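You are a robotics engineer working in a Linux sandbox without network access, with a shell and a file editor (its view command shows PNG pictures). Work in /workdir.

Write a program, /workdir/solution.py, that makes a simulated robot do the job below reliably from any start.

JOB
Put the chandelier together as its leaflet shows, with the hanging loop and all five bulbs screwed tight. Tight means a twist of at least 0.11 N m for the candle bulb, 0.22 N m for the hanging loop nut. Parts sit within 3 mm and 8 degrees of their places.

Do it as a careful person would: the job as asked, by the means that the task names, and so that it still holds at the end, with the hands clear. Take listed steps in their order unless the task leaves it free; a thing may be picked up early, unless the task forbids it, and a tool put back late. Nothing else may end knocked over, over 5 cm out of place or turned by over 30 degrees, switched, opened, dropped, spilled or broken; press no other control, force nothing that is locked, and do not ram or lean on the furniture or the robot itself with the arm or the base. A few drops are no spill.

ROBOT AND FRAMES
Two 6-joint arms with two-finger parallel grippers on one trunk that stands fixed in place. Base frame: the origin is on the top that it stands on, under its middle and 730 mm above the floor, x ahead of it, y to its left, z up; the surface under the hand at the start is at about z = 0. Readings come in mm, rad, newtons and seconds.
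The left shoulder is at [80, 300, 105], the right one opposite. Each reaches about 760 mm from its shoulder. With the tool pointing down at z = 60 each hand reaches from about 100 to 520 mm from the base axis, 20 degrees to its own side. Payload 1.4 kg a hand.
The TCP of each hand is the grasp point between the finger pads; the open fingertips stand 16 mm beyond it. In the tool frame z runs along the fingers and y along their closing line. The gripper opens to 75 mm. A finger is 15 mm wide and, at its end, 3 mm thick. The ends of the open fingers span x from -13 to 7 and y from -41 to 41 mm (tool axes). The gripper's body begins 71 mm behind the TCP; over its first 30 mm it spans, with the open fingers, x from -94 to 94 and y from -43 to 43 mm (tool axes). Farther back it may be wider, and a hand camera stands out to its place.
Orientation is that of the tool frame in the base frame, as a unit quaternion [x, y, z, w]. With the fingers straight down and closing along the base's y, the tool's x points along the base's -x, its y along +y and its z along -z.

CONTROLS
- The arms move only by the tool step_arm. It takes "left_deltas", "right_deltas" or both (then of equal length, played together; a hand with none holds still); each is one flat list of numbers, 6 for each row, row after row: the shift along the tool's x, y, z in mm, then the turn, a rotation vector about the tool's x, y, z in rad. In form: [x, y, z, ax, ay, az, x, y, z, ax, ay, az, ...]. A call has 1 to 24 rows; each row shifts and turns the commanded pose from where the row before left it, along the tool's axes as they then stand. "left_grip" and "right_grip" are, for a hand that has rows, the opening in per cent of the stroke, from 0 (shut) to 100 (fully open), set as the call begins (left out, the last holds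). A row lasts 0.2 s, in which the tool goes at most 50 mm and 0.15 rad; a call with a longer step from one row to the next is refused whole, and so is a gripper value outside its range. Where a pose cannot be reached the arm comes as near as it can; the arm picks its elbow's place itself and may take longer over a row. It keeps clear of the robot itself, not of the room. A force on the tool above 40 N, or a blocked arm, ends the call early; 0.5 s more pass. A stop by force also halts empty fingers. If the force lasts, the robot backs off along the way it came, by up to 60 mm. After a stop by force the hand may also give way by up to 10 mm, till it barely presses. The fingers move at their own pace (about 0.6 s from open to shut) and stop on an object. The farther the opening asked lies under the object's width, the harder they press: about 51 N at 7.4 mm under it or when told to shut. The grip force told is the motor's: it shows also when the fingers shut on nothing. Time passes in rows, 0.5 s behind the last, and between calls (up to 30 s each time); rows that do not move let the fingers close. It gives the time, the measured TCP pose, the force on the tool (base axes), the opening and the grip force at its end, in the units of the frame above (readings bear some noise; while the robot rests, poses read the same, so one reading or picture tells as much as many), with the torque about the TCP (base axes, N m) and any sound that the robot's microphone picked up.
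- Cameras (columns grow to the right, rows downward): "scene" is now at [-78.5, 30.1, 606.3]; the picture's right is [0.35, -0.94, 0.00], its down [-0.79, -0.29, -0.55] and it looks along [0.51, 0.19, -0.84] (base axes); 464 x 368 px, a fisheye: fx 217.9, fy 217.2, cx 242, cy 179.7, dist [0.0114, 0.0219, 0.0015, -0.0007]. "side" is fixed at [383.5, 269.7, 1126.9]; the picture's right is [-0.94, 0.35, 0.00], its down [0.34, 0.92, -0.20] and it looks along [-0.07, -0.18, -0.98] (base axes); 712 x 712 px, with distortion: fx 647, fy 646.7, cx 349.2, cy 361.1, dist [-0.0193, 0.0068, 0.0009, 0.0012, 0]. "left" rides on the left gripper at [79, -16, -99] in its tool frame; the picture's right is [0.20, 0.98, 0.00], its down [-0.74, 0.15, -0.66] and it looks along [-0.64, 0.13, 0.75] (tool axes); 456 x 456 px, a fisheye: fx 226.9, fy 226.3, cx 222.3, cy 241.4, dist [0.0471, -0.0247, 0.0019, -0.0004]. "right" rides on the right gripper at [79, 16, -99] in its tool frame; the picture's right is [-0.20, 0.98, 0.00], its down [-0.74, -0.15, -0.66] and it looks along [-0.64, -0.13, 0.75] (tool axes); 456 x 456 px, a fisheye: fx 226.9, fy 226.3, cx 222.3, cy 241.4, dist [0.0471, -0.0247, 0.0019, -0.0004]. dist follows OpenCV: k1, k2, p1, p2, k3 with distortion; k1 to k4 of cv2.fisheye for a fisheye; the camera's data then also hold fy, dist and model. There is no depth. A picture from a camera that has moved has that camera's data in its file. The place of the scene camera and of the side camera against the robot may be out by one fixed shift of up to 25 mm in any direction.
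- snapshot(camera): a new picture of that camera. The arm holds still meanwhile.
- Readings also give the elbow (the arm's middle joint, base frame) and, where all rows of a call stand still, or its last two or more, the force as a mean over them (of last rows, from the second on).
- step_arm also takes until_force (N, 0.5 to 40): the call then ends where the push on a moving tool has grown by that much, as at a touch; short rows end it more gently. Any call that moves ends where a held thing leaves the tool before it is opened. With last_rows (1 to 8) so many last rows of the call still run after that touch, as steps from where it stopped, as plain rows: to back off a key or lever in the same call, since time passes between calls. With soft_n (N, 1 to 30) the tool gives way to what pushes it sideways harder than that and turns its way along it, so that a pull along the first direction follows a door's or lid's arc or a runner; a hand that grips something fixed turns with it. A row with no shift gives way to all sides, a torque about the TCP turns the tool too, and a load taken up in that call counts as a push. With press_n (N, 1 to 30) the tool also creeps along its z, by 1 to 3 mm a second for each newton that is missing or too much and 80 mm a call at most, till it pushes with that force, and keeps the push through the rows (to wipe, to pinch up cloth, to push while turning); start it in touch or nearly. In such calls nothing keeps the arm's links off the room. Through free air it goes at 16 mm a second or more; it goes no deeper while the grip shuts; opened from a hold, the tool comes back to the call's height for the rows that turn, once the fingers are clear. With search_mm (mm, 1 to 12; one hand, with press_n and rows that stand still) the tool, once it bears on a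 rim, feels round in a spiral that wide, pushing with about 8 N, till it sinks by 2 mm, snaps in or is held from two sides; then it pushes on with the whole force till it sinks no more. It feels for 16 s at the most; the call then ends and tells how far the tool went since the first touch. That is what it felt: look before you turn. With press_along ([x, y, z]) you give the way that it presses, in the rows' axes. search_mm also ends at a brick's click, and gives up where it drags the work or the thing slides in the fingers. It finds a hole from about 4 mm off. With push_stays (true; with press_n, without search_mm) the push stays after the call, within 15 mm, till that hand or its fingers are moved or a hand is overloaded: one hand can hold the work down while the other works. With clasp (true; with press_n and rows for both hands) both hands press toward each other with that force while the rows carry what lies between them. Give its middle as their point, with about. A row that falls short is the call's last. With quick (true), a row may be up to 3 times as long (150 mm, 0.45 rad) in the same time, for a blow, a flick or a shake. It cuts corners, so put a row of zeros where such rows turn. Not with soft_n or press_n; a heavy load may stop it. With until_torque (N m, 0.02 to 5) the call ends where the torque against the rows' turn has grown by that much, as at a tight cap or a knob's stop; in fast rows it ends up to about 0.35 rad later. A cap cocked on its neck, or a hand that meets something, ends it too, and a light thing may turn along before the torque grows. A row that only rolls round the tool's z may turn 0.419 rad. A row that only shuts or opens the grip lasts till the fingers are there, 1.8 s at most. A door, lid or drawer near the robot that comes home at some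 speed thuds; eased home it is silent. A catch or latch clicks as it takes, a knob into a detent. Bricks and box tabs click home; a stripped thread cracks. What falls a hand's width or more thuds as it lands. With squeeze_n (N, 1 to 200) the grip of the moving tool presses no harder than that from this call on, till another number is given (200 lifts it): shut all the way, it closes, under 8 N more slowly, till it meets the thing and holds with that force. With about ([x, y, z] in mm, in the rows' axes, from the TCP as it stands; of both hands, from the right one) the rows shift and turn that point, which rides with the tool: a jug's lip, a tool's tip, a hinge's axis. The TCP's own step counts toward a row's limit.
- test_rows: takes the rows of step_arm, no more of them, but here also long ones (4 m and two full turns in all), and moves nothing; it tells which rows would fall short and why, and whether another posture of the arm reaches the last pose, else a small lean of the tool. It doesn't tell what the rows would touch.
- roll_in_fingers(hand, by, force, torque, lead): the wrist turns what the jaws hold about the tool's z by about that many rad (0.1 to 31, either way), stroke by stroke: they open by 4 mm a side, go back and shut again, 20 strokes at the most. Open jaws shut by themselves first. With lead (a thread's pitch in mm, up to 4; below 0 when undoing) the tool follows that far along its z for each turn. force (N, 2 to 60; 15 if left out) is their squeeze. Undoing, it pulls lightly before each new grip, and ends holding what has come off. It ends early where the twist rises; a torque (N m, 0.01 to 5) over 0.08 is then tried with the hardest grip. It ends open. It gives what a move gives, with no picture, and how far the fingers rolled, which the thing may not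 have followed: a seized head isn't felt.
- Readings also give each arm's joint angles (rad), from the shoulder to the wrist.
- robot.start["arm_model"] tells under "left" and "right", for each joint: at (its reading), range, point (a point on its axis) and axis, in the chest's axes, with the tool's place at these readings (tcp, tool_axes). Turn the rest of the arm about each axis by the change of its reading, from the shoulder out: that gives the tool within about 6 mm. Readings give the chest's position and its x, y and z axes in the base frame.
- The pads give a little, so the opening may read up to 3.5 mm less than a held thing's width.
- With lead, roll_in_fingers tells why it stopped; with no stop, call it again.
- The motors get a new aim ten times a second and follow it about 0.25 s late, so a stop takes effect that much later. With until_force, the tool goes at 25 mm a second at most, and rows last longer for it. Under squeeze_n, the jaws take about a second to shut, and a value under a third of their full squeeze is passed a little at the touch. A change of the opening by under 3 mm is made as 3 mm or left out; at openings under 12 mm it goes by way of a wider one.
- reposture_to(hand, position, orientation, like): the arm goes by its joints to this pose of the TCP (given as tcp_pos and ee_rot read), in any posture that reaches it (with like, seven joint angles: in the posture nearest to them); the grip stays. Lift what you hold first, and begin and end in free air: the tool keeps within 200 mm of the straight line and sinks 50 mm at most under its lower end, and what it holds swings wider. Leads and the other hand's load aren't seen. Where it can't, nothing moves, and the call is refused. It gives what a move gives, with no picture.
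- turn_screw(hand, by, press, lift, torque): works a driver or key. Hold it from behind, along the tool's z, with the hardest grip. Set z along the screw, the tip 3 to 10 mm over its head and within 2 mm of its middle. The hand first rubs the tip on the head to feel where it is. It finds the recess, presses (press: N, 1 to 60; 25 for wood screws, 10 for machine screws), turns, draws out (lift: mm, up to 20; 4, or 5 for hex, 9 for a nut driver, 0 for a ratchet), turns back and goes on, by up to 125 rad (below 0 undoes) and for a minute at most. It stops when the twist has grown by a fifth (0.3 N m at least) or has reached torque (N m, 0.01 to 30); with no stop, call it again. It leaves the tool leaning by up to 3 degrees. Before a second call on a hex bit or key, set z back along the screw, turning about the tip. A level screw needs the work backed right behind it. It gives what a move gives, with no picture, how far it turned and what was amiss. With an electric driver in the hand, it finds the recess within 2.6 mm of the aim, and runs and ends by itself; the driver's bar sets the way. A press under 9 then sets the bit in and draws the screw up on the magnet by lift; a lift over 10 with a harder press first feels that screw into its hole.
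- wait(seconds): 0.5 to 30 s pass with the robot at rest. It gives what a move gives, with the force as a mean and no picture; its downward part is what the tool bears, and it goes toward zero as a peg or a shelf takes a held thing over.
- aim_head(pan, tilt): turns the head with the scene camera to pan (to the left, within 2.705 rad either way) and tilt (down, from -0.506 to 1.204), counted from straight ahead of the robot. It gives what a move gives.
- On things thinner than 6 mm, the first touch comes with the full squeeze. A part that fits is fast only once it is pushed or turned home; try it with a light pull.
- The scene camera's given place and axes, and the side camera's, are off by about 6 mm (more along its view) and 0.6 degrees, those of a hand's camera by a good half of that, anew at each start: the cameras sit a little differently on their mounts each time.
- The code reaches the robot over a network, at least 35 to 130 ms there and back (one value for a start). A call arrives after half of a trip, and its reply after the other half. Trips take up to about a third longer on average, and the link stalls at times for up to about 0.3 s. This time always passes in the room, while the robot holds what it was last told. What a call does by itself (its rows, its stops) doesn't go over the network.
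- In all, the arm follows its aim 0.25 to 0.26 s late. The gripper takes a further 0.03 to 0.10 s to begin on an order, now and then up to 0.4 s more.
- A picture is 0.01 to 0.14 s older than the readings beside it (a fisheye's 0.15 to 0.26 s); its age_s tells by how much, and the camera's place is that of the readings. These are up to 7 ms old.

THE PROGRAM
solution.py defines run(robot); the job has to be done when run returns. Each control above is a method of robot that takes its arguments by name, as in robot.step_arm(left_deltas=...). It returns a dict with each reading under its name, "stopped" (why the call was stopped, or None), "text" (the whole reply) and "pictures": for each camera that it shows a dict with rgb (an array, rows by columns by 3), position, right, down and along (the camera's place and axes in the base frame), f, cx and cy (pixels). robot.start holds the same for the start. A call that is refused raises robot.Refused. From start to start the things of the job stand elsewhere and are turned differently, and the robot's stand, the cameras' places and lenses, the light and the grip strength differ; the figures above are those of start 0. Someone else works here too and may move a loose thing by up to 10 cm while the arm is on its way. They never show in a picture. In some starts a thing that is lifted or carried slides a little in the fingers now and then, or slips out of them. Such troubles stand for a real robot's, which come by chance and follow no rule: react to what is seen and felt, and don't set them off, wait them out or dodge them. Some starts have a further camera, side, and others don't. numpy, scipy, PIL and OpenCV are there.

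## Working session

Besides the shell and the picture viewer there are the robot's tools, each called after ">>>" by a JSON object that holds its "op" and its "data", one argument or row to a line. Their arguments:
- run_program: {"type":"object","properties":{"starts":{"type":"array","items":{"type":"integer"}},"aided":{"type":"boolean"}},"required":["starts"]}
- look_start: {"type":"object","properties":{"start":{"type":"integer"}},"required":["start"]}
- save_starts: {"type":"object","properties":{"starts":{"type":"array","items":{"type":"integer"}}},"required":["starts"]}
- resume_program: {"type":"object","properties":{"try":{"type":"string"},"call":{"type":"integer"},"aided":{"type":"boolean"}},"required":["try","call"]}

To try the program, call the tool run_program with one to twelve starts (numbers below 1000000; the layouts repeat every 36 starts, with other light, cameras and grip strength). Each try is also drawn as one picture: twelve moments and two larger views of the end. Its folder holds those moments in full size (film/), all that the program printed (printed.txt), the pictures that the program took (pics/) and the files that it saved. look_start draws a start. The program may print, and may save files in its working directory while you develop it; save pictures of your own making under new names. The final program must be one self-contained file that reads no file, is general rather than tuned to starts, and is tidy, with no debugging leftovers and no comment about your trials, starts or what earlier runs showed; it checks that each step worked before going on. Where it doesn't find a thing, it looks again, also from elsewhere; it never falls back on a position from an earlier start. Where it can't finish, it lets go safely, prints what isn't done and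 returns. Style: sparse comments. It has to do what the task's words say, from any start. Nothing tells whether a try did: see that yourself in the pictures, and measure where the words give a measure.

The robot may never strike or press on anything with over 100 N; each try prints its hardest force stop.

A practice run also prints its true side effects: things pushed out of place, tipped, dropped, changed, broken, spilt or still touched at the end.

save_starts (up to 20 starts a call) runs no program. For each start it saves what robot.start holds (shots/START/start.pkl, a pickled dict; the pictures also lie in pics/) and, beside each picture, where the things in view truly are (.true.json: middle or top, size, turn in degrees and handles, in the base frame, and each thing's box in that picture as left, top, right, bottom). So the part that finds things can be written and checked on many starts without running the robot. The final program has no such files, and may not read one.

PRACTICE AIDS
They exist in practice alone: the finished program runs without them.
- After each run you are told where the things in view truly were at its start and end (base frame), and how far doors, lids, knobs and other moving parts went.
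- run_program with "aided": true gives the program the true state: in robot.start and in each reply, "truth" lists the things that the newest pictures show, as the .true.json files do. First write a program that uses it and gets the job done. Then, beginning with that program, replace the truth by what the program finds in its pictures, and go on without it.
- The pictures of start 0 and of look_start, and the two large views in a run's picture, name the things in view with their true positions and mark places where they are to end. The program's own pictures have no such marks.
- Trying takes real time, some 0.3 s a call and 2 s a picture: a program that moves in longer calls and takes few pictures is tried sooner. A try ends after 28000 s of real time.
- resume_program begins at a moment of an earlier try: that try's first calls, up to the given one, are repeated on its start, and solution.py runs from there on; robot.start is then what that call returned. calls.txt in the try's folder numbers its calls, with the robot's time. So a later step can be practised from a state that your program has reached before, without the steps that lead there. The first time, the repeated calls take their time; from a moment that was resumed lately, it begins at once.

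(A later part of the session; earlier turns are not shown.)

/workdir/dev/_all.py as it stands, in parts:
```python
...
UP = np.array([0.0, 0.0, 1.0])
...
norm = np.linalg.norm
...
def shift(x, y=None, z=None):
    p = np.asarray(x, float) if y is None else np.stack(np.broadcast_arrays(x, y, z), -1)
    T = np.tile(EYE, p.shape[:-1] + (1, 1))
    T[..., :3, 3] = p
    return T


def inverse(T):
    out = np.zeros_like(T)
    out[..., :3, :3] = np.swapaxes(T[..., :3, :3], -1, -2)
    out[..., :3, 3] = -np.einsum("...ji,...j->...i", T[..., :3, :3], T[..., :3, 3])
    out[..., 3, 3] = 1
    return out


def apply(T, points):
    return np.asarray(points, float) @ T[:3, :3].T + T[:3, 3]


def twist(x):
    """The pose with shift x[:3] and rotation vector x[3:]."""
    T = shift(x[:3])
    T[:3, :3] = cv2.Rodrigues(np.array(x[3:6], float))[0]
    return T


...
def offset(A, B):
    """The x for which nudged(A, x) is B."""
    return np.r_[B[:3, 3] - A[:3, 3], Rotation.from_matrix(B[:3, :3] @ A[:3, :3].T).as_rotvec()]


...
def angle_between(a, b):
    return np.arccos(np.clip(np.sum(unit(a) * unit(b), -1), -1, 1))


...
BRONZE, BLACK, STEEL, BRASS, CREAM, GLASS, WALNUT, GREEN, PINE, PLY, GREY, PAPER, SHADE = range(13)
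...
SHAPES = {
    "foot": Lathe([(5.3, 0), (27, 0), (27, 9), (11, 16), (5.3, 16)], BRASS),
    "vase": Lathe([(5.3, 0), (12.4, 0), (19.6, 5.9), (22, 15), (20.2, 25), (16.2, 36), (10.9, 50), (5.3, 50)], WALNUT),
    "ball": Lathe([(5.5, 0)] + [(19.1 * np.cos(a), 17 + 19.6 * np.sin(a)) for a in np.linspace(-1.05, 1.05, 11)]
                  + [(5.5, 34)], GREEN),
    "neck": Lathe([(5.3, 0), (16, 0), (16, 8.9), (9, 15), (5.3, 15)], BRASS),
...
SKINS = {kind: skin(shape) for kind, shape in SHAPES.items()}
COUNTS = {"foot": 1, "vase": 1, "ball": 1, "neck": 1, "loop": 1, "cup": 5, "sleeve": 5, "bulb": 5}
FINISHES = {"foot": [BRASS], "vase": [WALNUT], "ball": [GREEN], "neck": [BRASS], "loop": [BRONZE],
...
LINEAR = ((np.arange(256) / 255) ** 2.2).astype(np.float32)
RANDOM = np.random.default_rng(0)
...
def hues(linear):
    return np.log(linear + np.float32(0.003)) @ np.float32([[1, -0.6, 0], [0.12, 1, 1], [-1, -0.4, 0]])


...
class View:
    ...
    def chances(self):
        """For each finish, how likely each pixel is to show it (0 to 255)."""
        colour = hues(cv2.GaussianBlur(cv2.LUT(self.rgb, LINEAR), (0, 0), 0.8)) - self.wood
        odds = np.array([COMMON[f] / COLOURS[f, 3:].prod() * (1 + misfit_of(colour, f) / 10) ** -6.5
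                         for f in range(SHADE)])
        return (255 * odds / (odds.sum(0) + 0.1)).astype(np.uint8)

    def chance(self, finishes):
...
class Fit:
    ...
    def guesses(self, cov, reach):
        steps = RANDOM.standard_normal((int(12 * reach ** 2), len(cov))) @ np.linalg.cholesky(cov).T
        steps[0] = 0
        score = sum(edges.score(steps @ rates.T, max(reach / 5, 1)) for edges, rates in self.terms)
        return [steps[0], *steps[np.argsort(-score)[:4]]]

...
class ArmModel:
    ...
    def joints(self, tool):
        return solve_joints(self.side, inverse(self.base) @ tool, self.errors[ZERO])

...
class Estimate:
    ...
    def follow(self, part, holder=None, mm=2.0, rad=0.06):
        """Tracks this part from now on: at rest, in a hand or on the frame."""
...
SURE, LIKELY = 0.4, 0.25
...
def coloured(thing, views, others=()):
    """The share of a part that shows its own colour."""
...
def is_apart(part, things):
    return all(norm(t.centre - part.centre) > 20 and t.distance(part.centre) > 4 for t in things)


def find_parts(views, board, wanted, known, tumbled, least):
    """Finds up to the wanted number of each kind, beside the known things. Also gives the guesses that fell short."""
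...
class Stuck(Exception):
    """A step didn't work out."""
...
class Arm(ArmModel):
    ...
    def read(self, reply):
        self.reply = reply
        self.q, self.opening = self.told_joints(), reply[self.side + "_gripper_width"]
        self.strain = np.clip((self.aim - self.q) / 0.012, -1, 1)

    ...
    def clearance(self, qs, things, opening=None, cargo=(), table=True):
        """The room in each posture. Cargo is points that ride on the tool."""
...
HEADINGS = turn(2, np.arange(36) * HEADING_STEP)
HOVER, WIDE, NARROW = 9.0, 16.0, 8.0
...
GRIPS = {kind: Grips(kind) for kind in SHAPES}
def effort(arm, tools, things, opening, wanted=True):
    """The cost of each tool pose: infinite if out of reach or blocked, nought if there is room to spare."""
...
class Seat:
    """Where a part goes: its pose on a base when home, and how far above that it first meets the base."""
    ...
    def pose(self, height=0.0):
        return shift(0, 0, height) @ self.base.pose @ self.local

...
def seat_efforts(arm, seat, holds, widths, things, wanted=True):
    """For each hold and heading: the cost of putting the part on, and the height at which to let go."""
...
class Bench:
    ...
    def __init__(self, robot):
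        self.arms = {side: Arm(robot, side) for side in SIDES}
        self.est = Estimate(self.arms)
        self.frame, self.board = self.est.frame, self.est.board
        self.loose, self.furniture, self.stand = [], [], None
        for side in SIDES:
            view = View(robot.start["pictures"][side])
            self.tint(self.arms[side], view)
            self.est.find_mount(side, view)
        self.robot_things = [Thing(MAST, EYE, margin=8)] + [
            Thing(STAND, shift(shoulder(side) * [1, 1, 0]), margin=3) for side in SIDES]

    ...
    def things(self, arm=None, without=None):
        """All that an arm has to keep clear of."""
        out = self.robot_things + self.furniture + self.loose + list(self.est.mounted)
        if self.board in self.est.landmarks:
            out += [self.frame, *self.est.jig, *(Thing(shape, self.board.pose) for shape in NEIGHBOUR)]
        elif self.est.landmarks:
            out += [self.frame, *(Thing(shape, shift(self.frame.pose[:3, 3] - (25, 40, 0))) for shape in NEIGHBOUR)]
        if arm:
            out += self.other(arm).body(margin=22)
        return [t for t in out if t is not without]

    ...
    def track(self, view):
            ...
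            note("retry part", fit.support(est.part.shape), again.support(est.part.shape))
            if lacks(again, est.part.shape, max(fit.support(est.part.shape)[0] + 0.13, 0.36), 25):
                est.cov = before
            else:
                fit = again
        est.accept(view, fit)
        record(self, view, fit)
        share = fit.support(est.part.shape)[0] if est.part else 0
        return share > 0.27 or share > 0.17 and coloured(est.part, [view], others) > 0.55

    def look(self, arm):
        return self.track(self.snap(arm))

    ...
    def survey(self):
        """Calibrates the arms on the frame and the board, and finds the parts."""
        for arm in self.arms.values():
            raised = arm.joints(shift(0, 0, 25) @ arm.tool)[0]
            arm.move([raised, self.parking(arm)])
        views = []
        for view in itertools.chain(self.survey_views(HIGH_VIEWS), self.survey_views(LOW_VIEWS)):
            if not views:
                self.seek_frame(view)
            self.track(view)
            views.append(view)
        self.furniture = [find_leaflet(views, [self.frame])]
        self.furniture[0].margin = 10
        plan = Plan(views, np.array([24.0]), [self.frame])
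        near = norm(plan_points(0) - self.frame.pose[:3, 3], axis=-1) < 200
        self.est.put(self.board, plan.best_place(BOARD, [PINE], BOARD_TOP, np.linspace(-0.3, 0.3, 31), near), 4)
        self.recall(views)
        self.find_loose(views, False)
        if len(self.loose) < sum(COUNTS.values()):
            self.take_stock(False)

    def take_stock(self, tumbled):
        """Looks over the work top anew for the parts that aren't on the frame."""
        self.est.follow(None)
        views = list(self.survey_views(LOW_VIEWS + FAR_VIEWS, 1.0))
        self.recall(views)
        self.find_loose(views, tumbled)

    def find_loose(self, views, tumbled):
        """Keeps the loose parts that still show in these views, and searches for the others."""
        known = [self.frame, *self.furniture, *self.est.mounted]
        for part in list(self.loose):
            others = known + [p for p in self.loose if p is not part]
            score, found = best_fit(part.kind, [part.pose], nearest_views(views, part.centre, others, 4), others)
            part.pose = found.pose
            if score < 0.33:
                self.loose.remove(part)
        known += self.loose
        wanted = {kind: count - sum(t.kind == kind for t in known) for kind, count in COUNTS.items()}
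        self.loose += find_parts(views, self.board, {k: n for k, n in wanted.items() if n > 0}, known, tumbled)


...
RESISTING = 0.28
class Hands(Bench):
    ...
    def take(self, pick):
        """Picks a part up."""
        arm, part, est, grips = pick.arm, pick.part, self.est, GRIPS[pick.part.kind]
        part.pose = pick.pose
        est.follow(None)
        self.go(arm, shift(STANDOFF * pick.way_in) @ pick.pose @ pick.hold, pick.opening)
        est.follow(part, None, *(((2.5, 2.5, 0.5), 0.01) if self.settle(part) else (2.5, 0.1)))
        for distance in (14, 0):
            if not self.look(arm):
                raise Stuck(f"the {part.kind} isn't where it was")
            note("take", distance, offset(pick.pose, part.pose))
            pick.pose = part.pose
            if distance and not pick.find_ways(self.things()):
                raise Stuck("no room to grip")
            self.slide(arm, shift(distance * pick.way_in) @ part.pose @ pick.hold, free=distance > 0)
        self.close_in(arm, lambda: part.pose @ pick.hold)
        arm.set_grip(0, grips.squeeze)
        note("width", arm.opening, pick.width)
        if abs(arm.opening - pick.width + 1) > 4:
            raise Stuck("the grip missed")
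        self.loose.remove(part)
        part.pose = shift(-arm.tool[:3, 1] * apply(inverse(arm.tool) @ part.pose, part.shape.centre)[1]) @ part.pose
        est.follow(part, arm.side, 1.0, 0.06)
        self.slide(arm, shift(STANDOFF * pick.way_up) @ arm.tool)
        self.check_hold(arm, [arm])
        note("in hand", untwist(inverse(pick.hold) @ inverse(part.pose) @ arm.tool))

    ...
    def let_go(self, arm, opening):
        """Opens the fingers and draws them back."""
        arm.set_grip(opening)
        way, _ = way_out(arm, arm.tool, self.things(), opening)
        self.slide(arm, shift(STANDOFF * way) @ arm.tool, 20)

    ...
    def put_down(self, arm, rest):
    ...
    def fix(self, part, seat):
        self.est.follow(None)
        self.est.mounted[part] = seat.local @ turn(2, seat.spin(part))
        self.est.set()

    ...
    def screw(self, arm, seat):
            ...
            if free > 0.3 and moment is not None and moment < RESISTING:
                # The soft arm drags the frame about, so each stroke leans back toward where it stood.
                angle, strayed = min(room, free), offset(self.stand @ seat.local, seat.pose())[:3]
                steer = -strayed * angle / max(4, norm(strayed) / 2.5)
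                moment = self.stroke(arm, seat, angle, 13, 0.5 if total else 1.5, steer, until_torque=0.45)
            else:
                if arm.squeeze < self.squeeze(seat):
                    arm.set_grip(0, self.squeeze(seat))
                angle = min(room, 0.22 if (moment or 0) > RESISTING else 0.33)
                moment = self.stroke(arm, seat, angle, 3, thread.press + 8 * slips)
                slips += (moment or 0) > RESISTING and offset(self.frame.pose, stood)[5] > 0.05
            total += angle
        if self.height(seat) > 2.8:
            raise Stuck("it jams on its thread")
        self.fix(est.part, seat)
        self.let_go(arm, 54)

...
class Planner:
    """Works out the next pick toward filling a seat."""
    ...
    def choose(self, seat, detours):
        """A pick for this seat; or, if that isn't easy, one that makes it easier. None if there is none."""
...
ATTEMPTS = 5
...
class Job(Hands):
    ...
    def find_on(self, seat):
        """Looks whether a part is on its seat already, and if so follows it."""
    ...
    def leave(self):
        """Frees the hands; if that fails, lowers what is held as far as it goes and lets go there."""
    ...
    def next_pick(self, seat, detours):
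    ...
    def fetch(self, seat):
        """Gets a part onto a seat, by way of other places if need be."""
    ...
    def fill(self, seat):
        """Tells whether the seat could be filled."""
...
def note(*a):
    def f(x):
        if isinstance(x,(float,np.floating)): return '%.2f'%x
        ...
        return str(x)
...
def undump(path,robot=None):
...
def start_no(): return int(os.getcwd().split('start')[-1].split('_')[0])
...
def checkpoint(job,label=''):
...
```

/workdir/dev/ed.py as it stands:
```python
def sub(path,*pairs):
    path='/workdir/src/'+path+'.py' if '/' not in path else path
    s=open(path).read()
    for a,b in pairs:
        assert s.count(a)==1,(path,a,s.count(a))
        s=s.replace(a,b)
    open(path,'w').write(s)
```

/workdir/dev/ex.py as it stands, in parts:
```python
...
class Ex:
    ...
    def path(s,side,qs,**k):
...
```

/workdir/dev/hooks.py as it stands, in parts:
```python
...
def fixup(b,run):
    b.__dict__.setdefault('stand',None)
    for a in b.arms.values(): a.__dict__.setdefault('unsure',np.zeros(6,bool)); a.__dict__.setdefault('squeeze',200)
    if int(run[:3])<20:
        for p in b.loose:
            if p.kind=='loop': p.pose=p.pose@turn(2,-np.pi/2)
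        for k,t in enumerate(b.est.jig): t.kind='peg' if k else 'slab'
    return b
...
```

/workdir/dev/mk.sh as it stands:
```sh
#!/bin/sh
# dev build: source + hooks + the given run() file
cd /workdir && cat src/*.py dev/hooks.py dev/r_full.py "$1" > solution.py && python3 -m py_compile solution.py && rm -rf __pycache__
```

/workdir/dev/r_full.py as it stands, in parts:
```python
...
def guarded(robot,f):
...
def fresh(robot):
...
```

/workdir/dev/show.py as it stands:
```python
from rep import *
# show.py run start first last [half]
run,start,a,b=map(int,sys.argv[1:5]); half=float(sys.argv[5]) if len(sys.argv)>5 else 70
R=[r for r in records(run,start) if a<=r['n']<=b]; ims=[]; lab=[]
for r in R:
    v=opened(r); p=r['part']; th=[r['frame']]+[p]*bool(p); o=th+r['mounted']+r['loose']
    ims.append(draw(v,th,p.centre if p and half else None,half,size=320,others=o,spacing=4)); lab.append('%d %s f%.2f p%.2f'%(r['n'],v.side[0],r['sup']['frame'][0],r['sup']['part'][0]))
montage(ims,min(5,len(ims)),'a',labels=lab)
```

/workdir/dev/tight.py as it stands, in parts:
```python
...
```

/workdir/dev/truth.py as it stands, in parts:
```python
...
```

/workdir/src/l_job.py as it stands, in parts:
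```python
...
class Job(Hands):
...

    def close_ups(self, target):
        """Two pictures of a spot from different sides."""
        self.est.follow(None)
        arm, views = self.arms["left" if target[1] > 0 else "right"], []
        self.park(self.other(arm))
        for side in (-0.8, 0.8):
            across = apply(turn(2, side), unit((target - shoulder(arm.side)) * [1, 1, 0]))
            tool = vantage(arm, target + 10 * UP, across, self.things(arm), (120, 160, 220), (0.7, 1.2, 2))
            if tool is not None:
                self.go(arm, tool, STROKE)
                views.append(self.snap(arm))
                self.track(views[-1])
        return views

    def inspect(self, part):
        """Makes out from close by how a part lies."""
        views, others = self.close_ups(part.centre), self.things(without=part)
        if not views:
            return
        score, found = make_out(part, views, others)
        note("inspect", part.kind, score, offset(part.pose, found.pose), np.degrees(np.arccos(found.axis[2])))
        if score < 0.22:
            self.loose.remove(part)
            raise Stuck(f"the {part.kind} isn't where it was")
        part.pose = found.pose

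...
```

View /workdir/view/a.png

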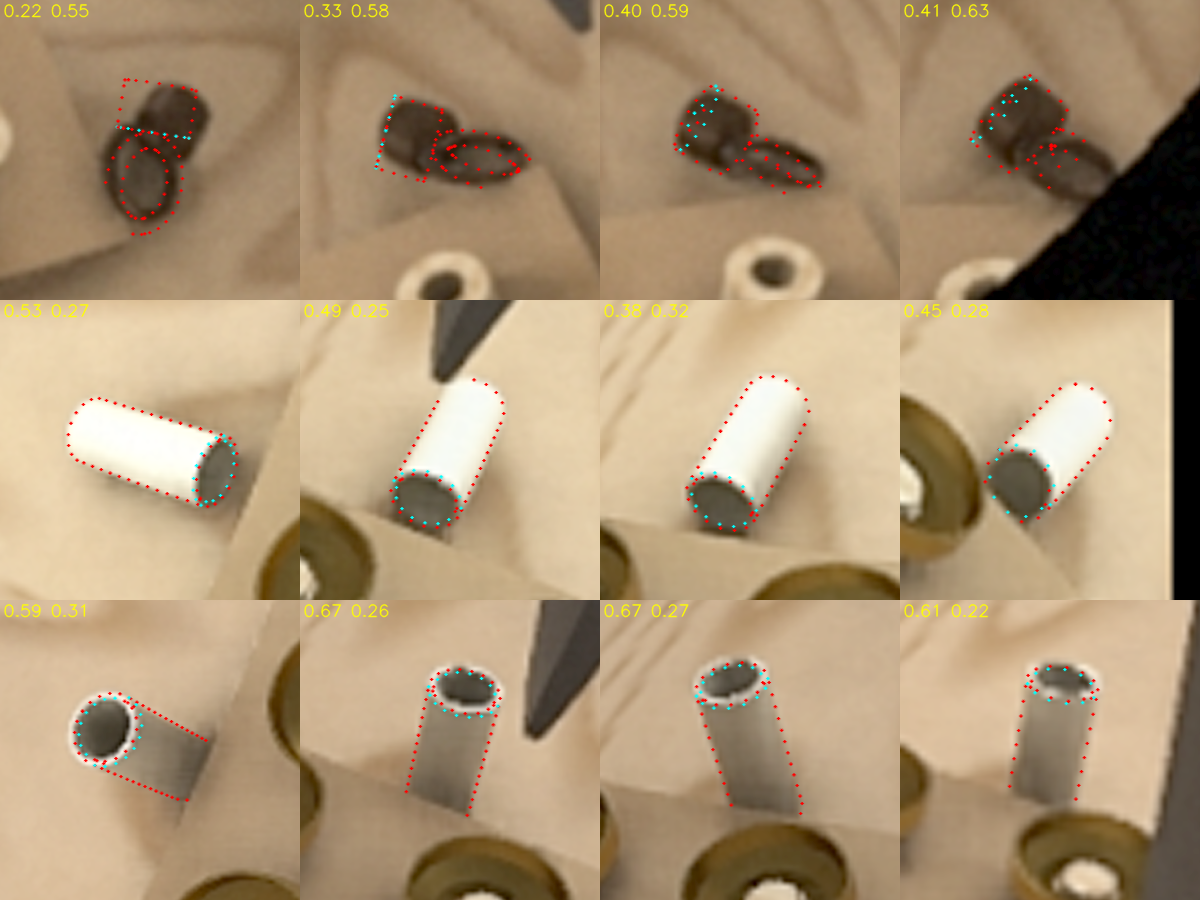

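```bash
cd /workdir; python3 - <<'E'
import sys; sys.path.insert(0,'dev')
from ed import sub
sub('d_vision',("""        colour = hues(cv2.GaussianBlur(cv2.LUT(self.rgb, LINEAR), (0, 0), 0.8)) - self.wood
""","""        light = cv2.GaussianBlur(cv2.LUT(self.rgb, LINEAR), (0, 0), 0.8)
        colour = hues(light) - self.wood
"""),
("""        return (255 * odds / (odds.sum(0) + 0.1)).astype(np.uint8)
""","""        chances = odds / (odds.sum(0) + 0.1)
        white = (light.max(-1) > 0.9) * chances[[CREAM, GLASS, PAPER]].sum(0)
        chances[[CREAM, GLASS]] = np.maximum(chances[[CREAM, GLASS]], 0.8 * white)
        return (255 * chances).astype(np.uint8)
"""))
s=open('src/l_job.py').read()
a=s.index('    def close_ups('); b=s.index('    def inspect(')
cu=s[a:b]; open('src/l_job.py','w').write(s[:a]+s[b:])
sub('i_bench',("""        self.find_loose(views, False)
        if len(self.loose) < sum(COUNTS.values()):
            self.take_stock(False)

""","""        self.find_loose(views, False)
        if self.missing():
            self.take_stock(False)

    def missing(self):
        return COUNTS - Counter(part.kind for part in (*self.loose, *self.est.mounted))

"""+cu),
("""            others = known + [p for p in self.loose if p is not part]
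""","""            others = [*known, *self.est.jig, *(p for p in self.loose if p is not part)]
"""),
("""        known += self.loose
        wanted = {kind: count - sum(t.kind == kind for t in known) for kind, count in COUNTS.items()}
        self.loose += find_parts(views, self.board, {k: n for k, n in wanted.items() if n > 0}, known, tumbled)
""","""        sure, self.guesses = find_parts(views, self.board, self.missing(), known + self.loose, tumbled, SURE)
        self.loose += sure
        for guess in self.guesses[:8]:
            if self.missing()[guess.kind] and is_apart(guess, self.loose):
                with suppress(Stuck):
                    views = views + self.close_ups(guess.centre)
                self.loose += find_parts(views, self.board, self.missing(), known + self.loose, tumbled, SURE)[0]
        self.guesses = []
        if self.missing():
            self.loose += find_parts(views, self.board, self.missing(), known + self.loose, tumbled, LIKELY)[0]
"""),
("self.loose, self.furniture, self.stand = [], [], None","self.loose, self.guesses, self.furniture, self.stand = [], [], [], None"),
("self.furniture + self.loose + list(self.est.mounted)","self.furniture + self.loose + self.guesses + list(self.est.mounted)"),
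("coloured(est.part, [view], others) > 0.55","coloured(est.part, [view], [*others, *est.jig]) > 0.55"))
sub('c_parts',('COUNTS = {"foot": 1, "vase": 1, "ball": 1, "neck": 1, "loop": 1, "cup": 5, "sleeve": 5, "bulb": 5}','COUNTS = Counter(foot=1, vase=1, ball=1, neck=1, loop=1, cup=5, sleeve=5, bulb=5)'))
sub('j_hands',("            if not self.look(arm):\n                raise Stuck(f\"the {part.kind} isn't where it was\")","            if not self.look(arm) and distance:\n                raise Stuck(f\"the {part.kind} isn't where it was\")"),
("angle = min(room, 0.22 if (moment or 0) > RESISTING else 0.33)","angle = min(room, 0.16 if (moment or 0) > 0.2 else 0.33)"))
E
python3 dev/tight.py 22 | head -70; cat > dev/t62.py <<'E'
from rep import *
b=undump('/workdir/runs/022_start32/'+sys.argv[1]); seat=b.order[b.at]; print(b.at,seat.pose()[:3,3]); G=GRIPS['bulb']; arm=b.arms['left']
c=seat_efforts(arm,seat,G.poses,G.widths,b.things())[0]
for g in np.argsort(c.min(1)+G.costs)[:8]:
    h=G.poses[g]; print(g,c[g].min().round(2),G.costs[g],G.widths[g],np.degrees(np.arctan2(-h[2,0],-h[2,2])).round(),end=' | ')
    for d in ([-2,-.5,1.05,.02,-.05,0],[1.75,-.5,2.07,0,.01,.01],[0]*6):
        print(seat_efforts(arm,seat,(h@twist(d))[None],35.3,b.things())[0].min().round(2),end=' ')
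    print()
E
ls runs/022_start32 | tr '\n' ' '
```

```text
26 4 lo 14r 4.0t 449s: 0.20 0.44 0.79 h0.3 D4 | 15 b 18r 3.0t 360s: 0.16 0.31 0.62 h0.6 D-1 | 16 b 9r 3.0t 205s: 0.14 0.21 0.52 h0.6 D2 | 17 b 9r 3.1t 373s: 0.22 0.33 0.88 h0.7 D1 | 18 b 9r 3.0t 195s: 0.13 0.17 0.60 h0.9 D2 | 19 b 9r 3.0t 230s: 0.12 0.27 0.94 h0.8 D3
27 4 lo 12r 4.2t 391s: 0.16 0.49 0.79 h0.3 D3 | 15 b 20r 3.0t 332s: 0.09 0.24 0.62 h0.5 D0 | 16 b 9r 3.0t 204s: 0.19 0.20 0.70 h0.7 D1 | 17 b 8r 3.0t 209s: 0.23 0.33 0.56 h0.6 D2 | 18 b 11r 3.0t 233s: 0.14 0.26 0.84 h0.8 D0 | 19 b 8r 3.0t 228s: 0.25 0.33 0.88 h0.8 D1
28 4 lo 12r 4.1t 326s: 0.12 0.30 0.54 h0.3 D6 | 15 b 12r 3.0t 285s: 0.18 0.29 0.76 h0.5 D-0 | 16 b 10r 3.0t 215s: 0.15 0.25 0.65 h0.6 D-0 | 17 b 8r 3.1t 200s: 0.22 0.36 0.93 h0.8 D11 | 18 b 8r 3.1t 232s: 0.14 0.25 0.72 h0.8 D2 | 19 b 9r 3.0t 326s: 0.18 0.24 0.92 h0.9 D1
29 15 b 15r 3.0t 369s: 0.14 0.26 0.65 h0.5 D2 | 16 b 10r 3.0t 264s: 0.11 0.21 0.54 h0.7 D1 | 17 b 8r 3.0t 194s: 0.21 0.30 0.90 h0.7 D4 | 18 b 9r 3.0t 219s: 0.14 0.29 0.79 h0.9 D0 | 19 b 8r 3.0t 255s: 0.14 0.22 0.60 h0.8 D2
30 4 lo 12r 4.0t 360s: 0.12 0.42 0.58 h0.3 D1 | 15 b 18r 3.0t 304s: 0.30 0.35 0.65 h0.7 D-2 | 16 b 8r 3.0t 182s: 0.20 0.31 0.96 h0.8 D4 | 17 b 10r 3.7t 429s: 0.21 0.30 0.86 h0.7 D1 | 18 b 8r 3.0t 209s: 0.18 0.30 0.72 h0.8 D2 | 19 b 8r 3.0t 241s: 0.16 0.32 0.74 h0.7 D2
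31 
32 4 lo 13r 4.1t 358s: 0.16 0.13 0.52 h0.3 D1 | 15 b 18r 3.1t 579s: 0.14 0.28 0.63 h0.5 D-0 | 16 b 9r 3.0t 205s: 0.18 0.25 0.99 h0.6 D1 | 17 b 8r 3.1t 349s: 0.18 0.32 0.83 h0.6 D7 | 18 b 8r 3.0t 240s: 0.14 0.31 0.57 h0.8 D1 | 19 b 8r 3.0t 237s: 0.21 0.33 1.01 h0.7 D3
33 4 lo 12r 4.0t 352s: 0.45 0.42 0.61 h0.1 D1 | 15 b 19r 3.1t 328s: 0.13 0.12 0.50 h0.6 D0 | 16 b 9r 3.1t 235s: 0.21 0.30 0.65 h0.6 D1 | 17 b 9r 3.0t 255s: 0.16 0.30 0.51 h0.7 D1 | 18 b 8r 3.1t 292s: 0.11 0.29 0.50 h0.8 D1 | 19 b 9r 3.0t 272s: 0.21 0.37 0.92 h0.8 D4
calls.txt ck_1011.pkl ck_1364.pkl ck_1485.pkl ck_151.pkl ck_1683.pkl ck_1820.pkl ck_1945.pkl ck_203.pkl ck_243.pkl ck_277.pkl ck_486.pkl ck_54.pkl ck_596.pkl ck_634.pkl ck_676.pkl ck_742.pkl ck_783.pkl ck_831.pkl ck_878.pkl ck_916.pkl ck_972.pkl film.png log.txt moves.txt printed.txt solution.py texts.txt 
```

```bash
cd /workdir; sed -i "s/    b.__dict__.setdefault('stand',None)/    b.__dict__.setdefault('stand',None); b.__dict__.setdefault('guesses',[])/" dev/hooks.py; sed -i "s#b=undump('/workdir/runs/022_start32/'+sys.argv\[1\])#b=fixup(undump('/workdir/runs/022_start32/'+sys.argv[1]),'022')#" dev/t62.py; python3 dev/t62.py ck_1011.pkl; awk '{n=substr($1,2)+0; if(n>=1011&&n<=1215)print}' runs/022_start32/log.txt | grep -E "PICK|put on|TROUB|in hand"
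```

```text
15 [505.63   1.9  141.  ]
288 1.6 0.8 34.0 60.0 | inf inf 1.6 
23 2.5 0.0 35.0 53.0 | 2.5 2.5 2.5 
90 1.6 0.9 35.0 60.0 | inf 1.6 1.6 
321 1.6 1.1 34.0 60.0 | 1.6 1.6 1.6 
56 2.5 0.3 35.0 53.0 | 2.5 2.5 2.5 
287 2.5 0.8 34.0 53.0 | 2.5 2.5 2.5 
155 2.5 0.8 34.4 53.0 | inf 2.5 2.5 
89 2.5 0.9 35.0 53.0 | 2.5 2.5 2.5 
[1011 1387s] PICK bulb right 5.42 relay 0 [ 299.42 -251.96   28.44] -52.50
[1021 1412s] in hand [-1.69 -0.03  0.3   0.01  0.01  0.01]
[1021 1412s] put on 0.22 release 0.00
[1034 1426s] PICK bulb left 2.40 direct 0 [ 415.81 -254.51   61.62] 60.00
[1051 1452s] in hand [-2.   -0.51  1.05  0.02 -0.05  0.  ]
[1051 1452s] TROUBLE it is held the wrong way
[1051 1452s] put on 0.00 release 0.00
[1114 1550s] PICK bulb left 2.40 direct 0 [ 415.59 -256.27   60.  ] 60.00
[1126 1574s] in hand [ 1.75 -0.5   2.07  0.    0.01  0.01]
[1126 1574s] TROUBLE it is held the wrong way
[1126 1574s] put on 0.00 release 0.00
[1178 1660s] PICK bulb left 2.40 direct 0 [ 416.41 -255.84   60.09] 60.00
[1192 1684s] in hand [-0.59 -0.44  1.06  0.02 -0.01 -0.01]
[1192 1684s] put on 2.50 release 7.60
```

```bash
cd /workdir; cat >> dev/t62.py <<'E'
h=G.poses[288]
for d in ([0]*6,[1.75,-.5,2.07,0,.01,.01]):
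  for z in (seat.depth+HOVER,7.6):
    T=seat.pose(z)@HEADINGS@h@twist(d); e=effort(arm,T,b.things(),43.3); qs,room=arm.joints(T)
    print(np.roll(e,12)[:20]); print(np.roll(arm.clearance(qs,b.things(),43),12)[:20].round()); print(np.roll(room,12)[:20])
E
python3 dev/t62.py ck_1011.pkl | tail -12
```

```text
[ inf  inf  inf 4.45 0.12 0.08 0.04 0.02 0.   0.    inf  inf  inf 1.3  5.    inf  inf  inf  inf  inf]
[ 20.  23.  30.  30.  29.  19.  15.  19.  22.  17.  -3. -18. -14.   4.  25.   9.  -7. -26. -34. -28.]
[-0.55 -0.3  -0.3   0.1   0.49  0.69  0.82  0.89  0.93  0.93  0.89  0.81  0.68  0.48  0.08 -0.3  -0.3  -0.54 -0.74 -0.89]
[ inf  inf  inf 1.31 0.12 0.14 2.73 0.02 0.   0.    inf  inf  inf 4.6  1.44  inf  inf  inf  inf  inf]
[ 22.  15.  22.  30.  21.   6.   2.   7.  20.  15.  -5. -20. -16.   1.  23.  11.  -6. -23. -32. -30.]
[-0.54 -0.3  -0.3   0.22  0.56  0.75  0.87  0.95  0.98  0.98  0.94  0.87  0.74  0.55  0.21 -0.3  -0.3  -0.52 -0.73 -0.88]
[ inf  inf  inf 4.12 0.12 0.08 0.04 0.01 0.   0.    inf  inf  inf 1.77 6.11  inf  inf  inf  inf  inf]
[ 20.  22.  29.  30.  28.  17.  13.  18.  22.  17.  -3. -18. -15.   3.  24.  11.  -6. -24. -32. -29.]
[-0.54 -0.3  -0.3   0.11  0.48  0.68  0.81  0.89  0.92  0.92  0.88  0.8   0.67  0.46  0.06 -0.3  -0.3  -0.53 -0.73 -0.88]
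[ inf  inf  inf 1.25 0.12 0.57 4.47 0.21 0.   0.    inf  inf  inf 4.57 1.73  inf  inf  inf  inf  inf]
[ 23.  13.  20.  30.  21.   5.   1.   6.  19.  15.  -6. -20. -16.   1.  22.  12.  -5. -21. -30. -30.]
[-0.52 -0.3  -0.3   0.22  0.55  0.74  0.86  0.94  0.97  0.97  0.93  0.85  0.73  0.53  0.19 -0.3  -0.3  -0.51 -0.71 -0.86]
```

```bash
cd /workdir; python3 - <<'E'
import sys; sys.path.insert(0,'dev')
from ed import sub
sub('h_plan',("short = np.where(swing >= 3, np.maximum(10 - swing, 0) ** 2 / 10, np.inf)","short = np.where(swing > 1, np.maximum(10 - swing, 0) ** 2 / 10 + 6 * (swing < 3), np.inf)"))
sub('k_plan',("def choose(self, seat, detours):","def choose(self, seat, detours, scatter):"),
("""        onwards = {arm: seat_efforts(arm, seat, grips.poses, grips.widths, self.things)[0].min(1) for arm in self.arms}
""","""        onwards = {arm: seat_efforts(arm, seat, grips.poses, grips.widths, self.things)[0].min(1)
                   + RANDOM.uniform(0, scatter, len(grips.poses)) for arm in self.arms}
"""))
sub('l_job',("def next_pick(self, seat, detours):","def next_pick(self, seat, detours, scatter):"),(".choose(seat, detours)",".choose(seat, detours, scatter)"),
('''    def fetch(self, seat):
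        """Gets a part onto a seat, by way of other places if need be."""''','''    def fetch(self, seat, scatter=0):
        """Gets a part onto a seat, by way of other places if need be. Scatter varies the choice of grip."""'''),
("self.next_pick(seat, detours)","self.next_pick(seat, detours, scatter)"),
("                self.fetch(seat)\n","                self.fetch(seat, 2 * max(attempt - 1, 0))\n"),
("""        hold = inverse(part.pose) @ arm.tool
        rests = {rest: seat_efforts(arm, rest, hold[None], arm.opening + 2, self.things())[0].min()
                 for rest in Planner(self).rests(part)}
        points = apply(part.pose, SKINS[part.kind])
""","""        hold, points = inverse(part.pose) @ arm.tool, apply(part.pose, SKINS[part.kind])
"""),
("""        if not rests:
            raise Stuck("no place to put it down")
        self.put_down(arm, min(rests, key=rests.get))
""","""        for gap in (0, 5, 12, 25):
            rests = [Seat(part.kind, self.board, shift(0, 0, gap) @ r.local, r.depth) for r in Planner(self).rests(part)]
            costs = [seat_efforts(arm, rest, hold[None], arm.opening + 2, self.things())[0].min() for rest in rests]
            if min(costs, default=np.inf) < np.inf:
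                return self.put_down(arm, rests[np.argmin(costs + RANDOM.uniform(0, 1, len(costs)))])
        raise Stuck("no place to put it down")
"""),
("""        if score > 0.25 and norm(offset(seat.pose(), part.pose)[:2]) < 4:""","""        if score > 0.22 + angle_between(part.axis, UP) and norm(offset(seat.pose(), part.pose)[:2]) < 4:"""))
E
cat > dev/r_b.py <<'E'
def probe(b,seat):
    part=list(b.est.mounted)[-1]; place=b.est.mounted.pop(part); b.loose.append(part)
    try:
        views=b.close_ups(apply(seat.pose(), SHAPES[seat.kind].centre))
    finally: b.loose.remove(part)
    cu=b.close_ups; b.close_ups=lambda t:views
    note('PROBE',seat.kind,bool(b.find_on(seat))); del b.close_ups
    b.est.follow(None); b.est.mounted[part]=place
def column(robot):
    b=fresh(robot)
    for k,seat in enumerate(b.order[:5]):
        b.at=k; checkpoint(b,'SEAT %d %s'%(k,seat.kind))
        if k==4: Job.screw=lambda s,arm,seat:(s.fix(s.est.part,seat),s.let_go(arm,54))
        if not b.fill(seat): note('FAILED',k,seat.kind); break
        if k==start_no()%4: probe(b,seat)
    b.leave(); checkpoint(b,'END')
def run(robot):
    global ATTEMPTS; ATTEMPTS=3
    guarded(robot,column)
E
sh dev/mk.sh dev/r_b.py; cat dev/fake.py | head -40
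```

```text
# replays nothing: a kinematic stand-in to shake out errors before a real try
from sol import *
import kin
class Fake:
    class Refused(Exception): pass
    def __init__(s,start):
        s.start=pickle.load(open(f'/workdir/shots/{start}/start.pkl','rb')); s.T={c:forward(c,kin.joints(c,s.start)) for c in SIDES}; s.w={c:75. for c in SIDES}; s.t=0
    def reply(s):
        r=dict(stopped=None,clock=s.t,text='')
        for c in SIDES:
            q=solve_joints(c,s.T[c])[0]*([-1,1,1,1,1,1] if c=='left' else [1,1,1,1,-1,-1])+np.r_[0,0,1,1,1,0]*np.pi/2
            r[c+'_joint angles']=np.insert(q,2,0); r[c+'_gripper_width']=s.w[c]
        return r
    def step_arm(s,**k):
        for c in SIDES:
            rows=np.reshape(k.get(c+'_deltas',[]),(-1,6)); assert len(rows)<=24
            for r in rows:
                assert norm(r[:3])<=50 and norm(r[3:])<=.15,r
                s.T[c]=s.T[c]@twist(r); s.t+=.2
        s.t+=.6; return s.reply()
if __name__=='__main__':
    f=Fake(0); b=Bench(f); b.snap=lambda arm:arm.side
    for arm in b.arms.values(): arm.move([arm.joints(shift(0,0,25)@arm.tool)[0],arm.joints(survey_pose(arm.side,*PARKED))[0]])
    t=time.time(); print(list(b.survey_views(HIGH_VIEWS))); b.est.put(b.frame,[385,90,0],1); print(list(b.survey_views(LOW_VIEWS)),f.t,time.time()-t)
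```

>>> {"op": "run_program", "data": {
  "starts": [29,31]
}}

```text
start 29: the program ran to its end; ended at 728 s after 462 calls; force stops 0; side effects: none; picture: runs/023_start29/film.png
truly, at the start (base frame, mm): chandelier frame middle [384.0, 15.0, 115.0], turned -178.0 degrees; brass drip cup middle [487.0, 402.0, 27.0], turned -88.0 degrees; candle sleeve middle [313.0, 213.0, 40.0], turned -75.0 degrees; brass drip cup middle [490.0, 317.0, 27.0], turned -88.0 degrees; candle sleeve middle [231.0, 214.0, 40.0], turned -70.0 degrees; brass drip cup middle [492.0, 232.0, 27.0], turned -88.0 degrees; candle sleeve middle [274.0, 365.0, 40.0], turned 2.0 degrees; brass drip cup middle [402.0, 399.0, 27.0], turned -88.0 degrees; candle sleeve middle [448.0, 175.0, 40.0], turned -54.0 degrees; brass drip cup middle [405.0, 314.0, 27.0], turned -88.0 degrees; candle sleeve middle [274.0, 422.0, 40.0], turned 72.0 degrees; brass column foot middle [568.0, -415.0, 14.0], turned -154.0 degrees; wooden column vase middle [201.0, -392.0, 25.0], turned -66.0 degrees; green column ball middle [407.0, -281.0, 29.0], turned -91.0 degrees; brass column neck middle [271.0, -462.0, 8.0], turned 173.0 degrees; candle bulb middle [531.0, -153.0, 29.0], turned 90.0 degrees
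truly, at the end (base frame, mm): chandelier frame middle [384.0, 15.0, 115.0], turned -178.0 degrees; brass drip cup middle [487.0, 402.0, 27.0], turned -88.0 degrees; candle sleeve middle [313.0, 213.0, 40.0], turned -75.0 degrees; brass drip cup middle [490.0, 317.0, 27.0], turned -88.0 degrees; candle sleeve middle [231.0, 214.0, 40.0], turned -70.0 degrees; brass drip cup middle [492.0, 232.0, 27.0], turned -88.0 degrees; candle sleeve middle [274.0, 366.0, 40.0], turned 2.0 degrees; brass drip cup middle [402.0, 400.0, 27.0], turned -88.0 degrees; candle sleeve middle [448.0, 175.0, 40.0], turned -54.0 degrees; brass drip cup middle [405.0, 315.0, 27.0], turned -88.0 degrees; candle sleeve middle [274.0, 422.0, 40.0], turned 72.0 degrees; brass column foot middle [383.0, 27.0, 95.0], turned -80.0 degrees; wooden column vase middle [384.0, 27.0, 128.0], turned -52.0 degrees; green column ball middle [384.0, 27.0, 170.0], turned -41.0 degrees; brass column neck middle [384.0, 27.0, 195.0], turned -64.0 degrees; candle bulb middle [531.0, -153.0, 29.0], turned 90.0 degrees
foot: it doesn't go in

start 31: the program ran to its end; ended at 719 s after 389 calls; force stops 0; side effects: none; picture: runs/023_start31/film.png
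truly, at the start (base frame, mm): chandelier frame middle [402.0, 99.0, 115.0], turned -90.0 degrees; brass drip cup middle [488.0, 474.0, 27.0], turned -90.0 degrees; candle sleeve middle [381.0, 270.0, 40.0], turned 29.0 degrees; brass drip cup middle [488.0, 389.0, 27.0], turned -90.0 degrees; candle sleeve middle [159.0, 500.0, 12.0], turned 93.0 degrees; brass drip cup middle [489.0, 304.0, 27.0], turned -90.0 degrees; candle sleeve middle [573.0, 419.0, 12.0], turned 82.0 degrees; brass drip cup middle [403.0, 474.0, 27.0], turned -90.0 degrees; candle sleeve middle [221.0, 212.0, 40.0], turned 152.0 degrees; brass drip cup middle [403.0, 389.0, 27.0], turned -90.0 degrees; candle sleeve middle [262.0, 288.0, 40.0], turned -48.0 degrees; brass column foot middle [435.0, -190.0, 20.0], turned -132.0 degrees; wooden column vase middle [237.0, -311.0, 37.0], turned -174.0 degrees; green column ball middle [471.0, -374.0, 17.0], turned -41.0 degrees; brass column neck middle [167.0, -108.0, 8.0], turned -136.0 degrees; candle bulb middle [581.0, -292.0, 17.0], turned -22.0 degrees
truly, at the end (base frame, mm): chandelier frame middle [402.0, 99.0, 115.0], turned -90.0 degrees; brass drip cup middle [488.0, 474.0, 27.0], turned -90.0 degrees; candle sleeve middle [381.0, 270.0, 40.0], turned 29.0 degrees; brass drip cup middle [488.0, 389.0, 27.0], turned -90.0 degrees; candle sleeve middle [159.0, 500.0, 12.0], turned 93.0 degrees; brass drip cup middle [489.0, 304.0, 27.0], turned -90.0 degrees; candle sleeve middle [573.0, 419.0, 12.0], turned 82.0 degrees; brass drip cup middle [403.0, 474.0, 27.0], turned -90.0 degrees; candle sleeve middle [221.0, 212.0, 40.0], turned 152.0 degrees; brass drip cup middle [403.0, 389.0, 27.0], turned -90.0 degrees; candle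 sleeve middle [262.0, 288.0, 40.0], turned -48.0 degrees; brass column foot middle [391.0, 98.0, 95.0], turned -71.0 degrees; wooden column vase middle [391.0, 99.0, 128.0], turned -164.0 degrees; green column ball middle [391.0, 98.0, 170.0], turned -16.0 degrees; brass column neck middle [391.0, 98.0, 195.0], turned -51.0 degrees; candle bulb middle [581.0, -292.0, 17.0], turned -22.0 degrees
foot: out of reach
```

```bash
cd /workdir; cat > dev/lg <<'E'
#!/bin/bash
# lg run start first last
awk -v a=$3 -v b=$4 '{n=substr($1,2)+0; if(n>=a&&n<=b)print}' /workdir/runs/$(printf %03d $1)_start$2/log.txt | sed -E 's/ +/ /g; s/np\.(True|False)_/\1/g' | cut -c1-${5:-130}
E
chmod +x dev/lg; dev/lg 23 29 55 140 75| grep -v guess | head -70; grep -E "found|PROBE|find on|TROUB" runs/023_start*/log.txt | cut -c1-150; dev/lg 23 31 55 110 | grep -v guess | head -30;  python3 dev/show.py 23 29 60 100 50
```

```text
[58 125s] inspect foot 0.68 [-2.3 0.12 -0.36 0. 0.03 -0.1 ] 14.70
[58 125s] PICK foot right 2.26 direct 0 [ 565.76 -413.64 13.5 ] 52.50
[60 142s] take 14 [ 0.75 -0.28 0.96 -0.01 -0.01 -0. ]
[62 144s] take 0 [ 0.02 -0.13 -0.25 0. 0. 0. ]
[64 146s] grasp error [-0.39 -0.58 -0.12 0. 0. 0. ]
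[65 148s] width 52.00 54
[67 151s] in hand [ 0.88 0.24 0.35 0. 0.01 -0. ]
[67 151s] put on 1.75 release 23.80
[69 160s] watch 170.00
[70 160s] retry part (0.06 65) (0.27 67)
[71 160s] retry part (0.23 88) (0.46 94)
[71 160s] enter [-1.61 -0.64 -8.79] [-85.64 223.33] [380.36 28.21 0.97]
[73 163s] retry part (0.07 66) (0.10 67)
[74 163s] enter [-1.29 0.35 -5.71] [ 0.56 54.01] [380.4 28.23 0.97]
[76 166s] retry part (0.05 64) (0.11 62)
[77 166s] enter [-1.11 -0.02 -2.91] [-0.98 11.42] [380.43 28.23 0.97]
[79 168s] retry part (0.06 65) (0.12 65)
[80 168s] enter [-1.15 -0.1 -3.02] [-1.05 5.6 ] [380.46 28.24 0.97]
[82 170s] retry part (0.08 65) (0.10 68)
[83 170s] enter [-0.99 -0.1 -3.04] [-6.22 2.45] [380.48 28.25 0.97]
[85 174s] retry part (0.09 66) (0.24 63)
[86 174s] enter [-0.78 -0.25 0.05] [-10.5 6.15] [380.58 28.2 0.97]
[88 177s] retry part (0.11 66) (0.23 61)
[89 177s] enter [-0.44 -0.32 -0.36] [-5.6 20.76] [380.4 28.45 0.97]
[91 180s] retry part (0.10 66) (0.22 64)
[92 180s] enter [-0.7 0. -0.19] [-14.09 20.94] [380.52 28.4 0.97]
[94 182s] retry part (0.10 66) (0.19 61)
[95 182s] enter [-0.72 0.07 -0.2 ] [-5.98 6.64] [380.87 28.22 0.97]
[97 186s] retry part (0.10 64) (0.21 60)
[98 186s] enter [-0.37 0.11 -0.38] [-16.54 10.69] [380.61 28.42 0.97]
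[100 188s] retry part (0.13 64) (0.14 64)
[101 188s] enter [-0.3 0.33 -0.39] [-17.84 9.44] [380.67 28.41 0.97]
[103 190s] retry part (0.11 64) (0.13 63)
[104 190s] enter [ 0.07 0.47 -0.31] [-6.38 7.13] [380.59 28.48 0.97]
[106 194s] retry part (0.14 63) (0.14 65)
[107 194s] enter [-0.11 0.43 -0.2 ] [-6.39 12.87] [380.68 28.41 0.97]
[109 196s] retry part (0.12 63) (0.13 65)
[110 196s] enter [-0.15 0.51 -0.3 ] [-9.45 13.01] [380.69 28.39 0.97]
[114 202s] enter [-0.33 0.38 -0.25] [-9.74 16.08] [380.78 28.55 0.97]
[117 204s] enter [-0.55 0.33 -0.33] [-10.77 12.14] [380.83 28.23 0.97]
[120 206s] enter [-0.24 0.23 -0.24] [-3.9 -1.7] [380.87 28.19 0.97]
[123 208s] enter [-0.28 0.05 -0.37] [-8.46 20.56] [380.5 28.44 0.97]
[126 210s] enter [-0.47 0.22 -0.22] [-14.52 17.61] [380.72 28.38 0.97]
[129 211s] enter [-0.96 -0.33 -0.13] [-4.65 -8.05] [380.7 28.33 0.97]
[132 213s] enter [-0.98 -0.33 -0.1 ] [ 3.09 -4.86] [380.69 28.31 0.97]
[135 214s] enter [-0.91 -0.56 -0.33] [ -0.19 -12.96] [380.67 28.29 0.97]
[138 216s] enter [-0.93 -0.52 -0.32] [ -4.85 -16.95] [380.66 28.27 0.97]
runs/023_start29/log.txt:[54 97s] found {}
runs/023_start29/log.txt:[178 238s] TROUBLE it doesn't go in
runs/023_start29/log.txt:[194 269s] find on 0.01 [-3.25 -1.68 50.69  0.14  0.15  0.  ]
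runs/023_start29/log.txt:[335 526s] find on 0.56 [ 0.81 -0.13  0.33 -0.01 -0.01 -0.  ]
runs/023_start29/log.txt:[335 526s] PROBE vase True
runs/023_start31/log.txt:[58 126s] found {}
runs/023_start31/log.txt:[78 176s] TROUBLE out of reach
runs/023_start31/log.txt:[92 205s] find on 0.00 [ 0.95 -0.05 97.28 -0.01  0.01  0.  ]
runs/023_start31/log.txt:[323 596s] find on 0.42 [ 0.59 -0.56 -1.09  0.    0.   -0.  ]
runs/023_start31/log.txt:[323 596s] PROBE neck True
[58 126s] found {}
[58 126s] checkpoint SEAT 0 foot cpu 37
[63 142s] inspect foot 1.02 [-0.15 0.11 0.11 -0. 0.01 1.6 ] 0.21
[63 142s] PICK foot left 4.94 direct 0 [ 439.48 -189.05 20.29] 45.00
[66 160s] take 14 [ 0.28 -0.36 -0.32 -0. -0. -0. ]
[68 163s] retry part (0.22 84) (0.23 84)
[68 163s] take 0 [-0. 0.03 0.03 0. 0. 0. ]
[70 166s] retry part (0.19 71) (0.23 70)
[70 166s] grasp error [ 1.12 1.85 -2.17 0. -0. -0. ]
[72 168s] retry part (0.18 69) (0.19 68)
[72 168s] grasp error [-1.2 0.66 -1.12 -0.01 0.01 -0.01]
[74 170s] retry part (0.17 68) (0.12 21)
[74 170s] grasp error [ 4.03 1.27 -2.23 0.11 0.1 -0.02]
[76 172s] retry part (0.11 69) (0.17 80)
[76 172s] grasp error [-1.26 0.12 -2.47 -0.01 0.03 -0.03]
[78 176s] width 49.20 54
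[78 176s] TROUBLE out of reach
[78 176s] put on 0.09 release 0.00
[81 184s] retry part (0.29 100) (0.51 97)
[85 191s] put down [-1.27 -2.79 0.05 -0.01 0.01 2.25]
[92 205s] find on 0.00 [ 0.95 -0.05 97.28 -0.01 0.01 0. ]
```

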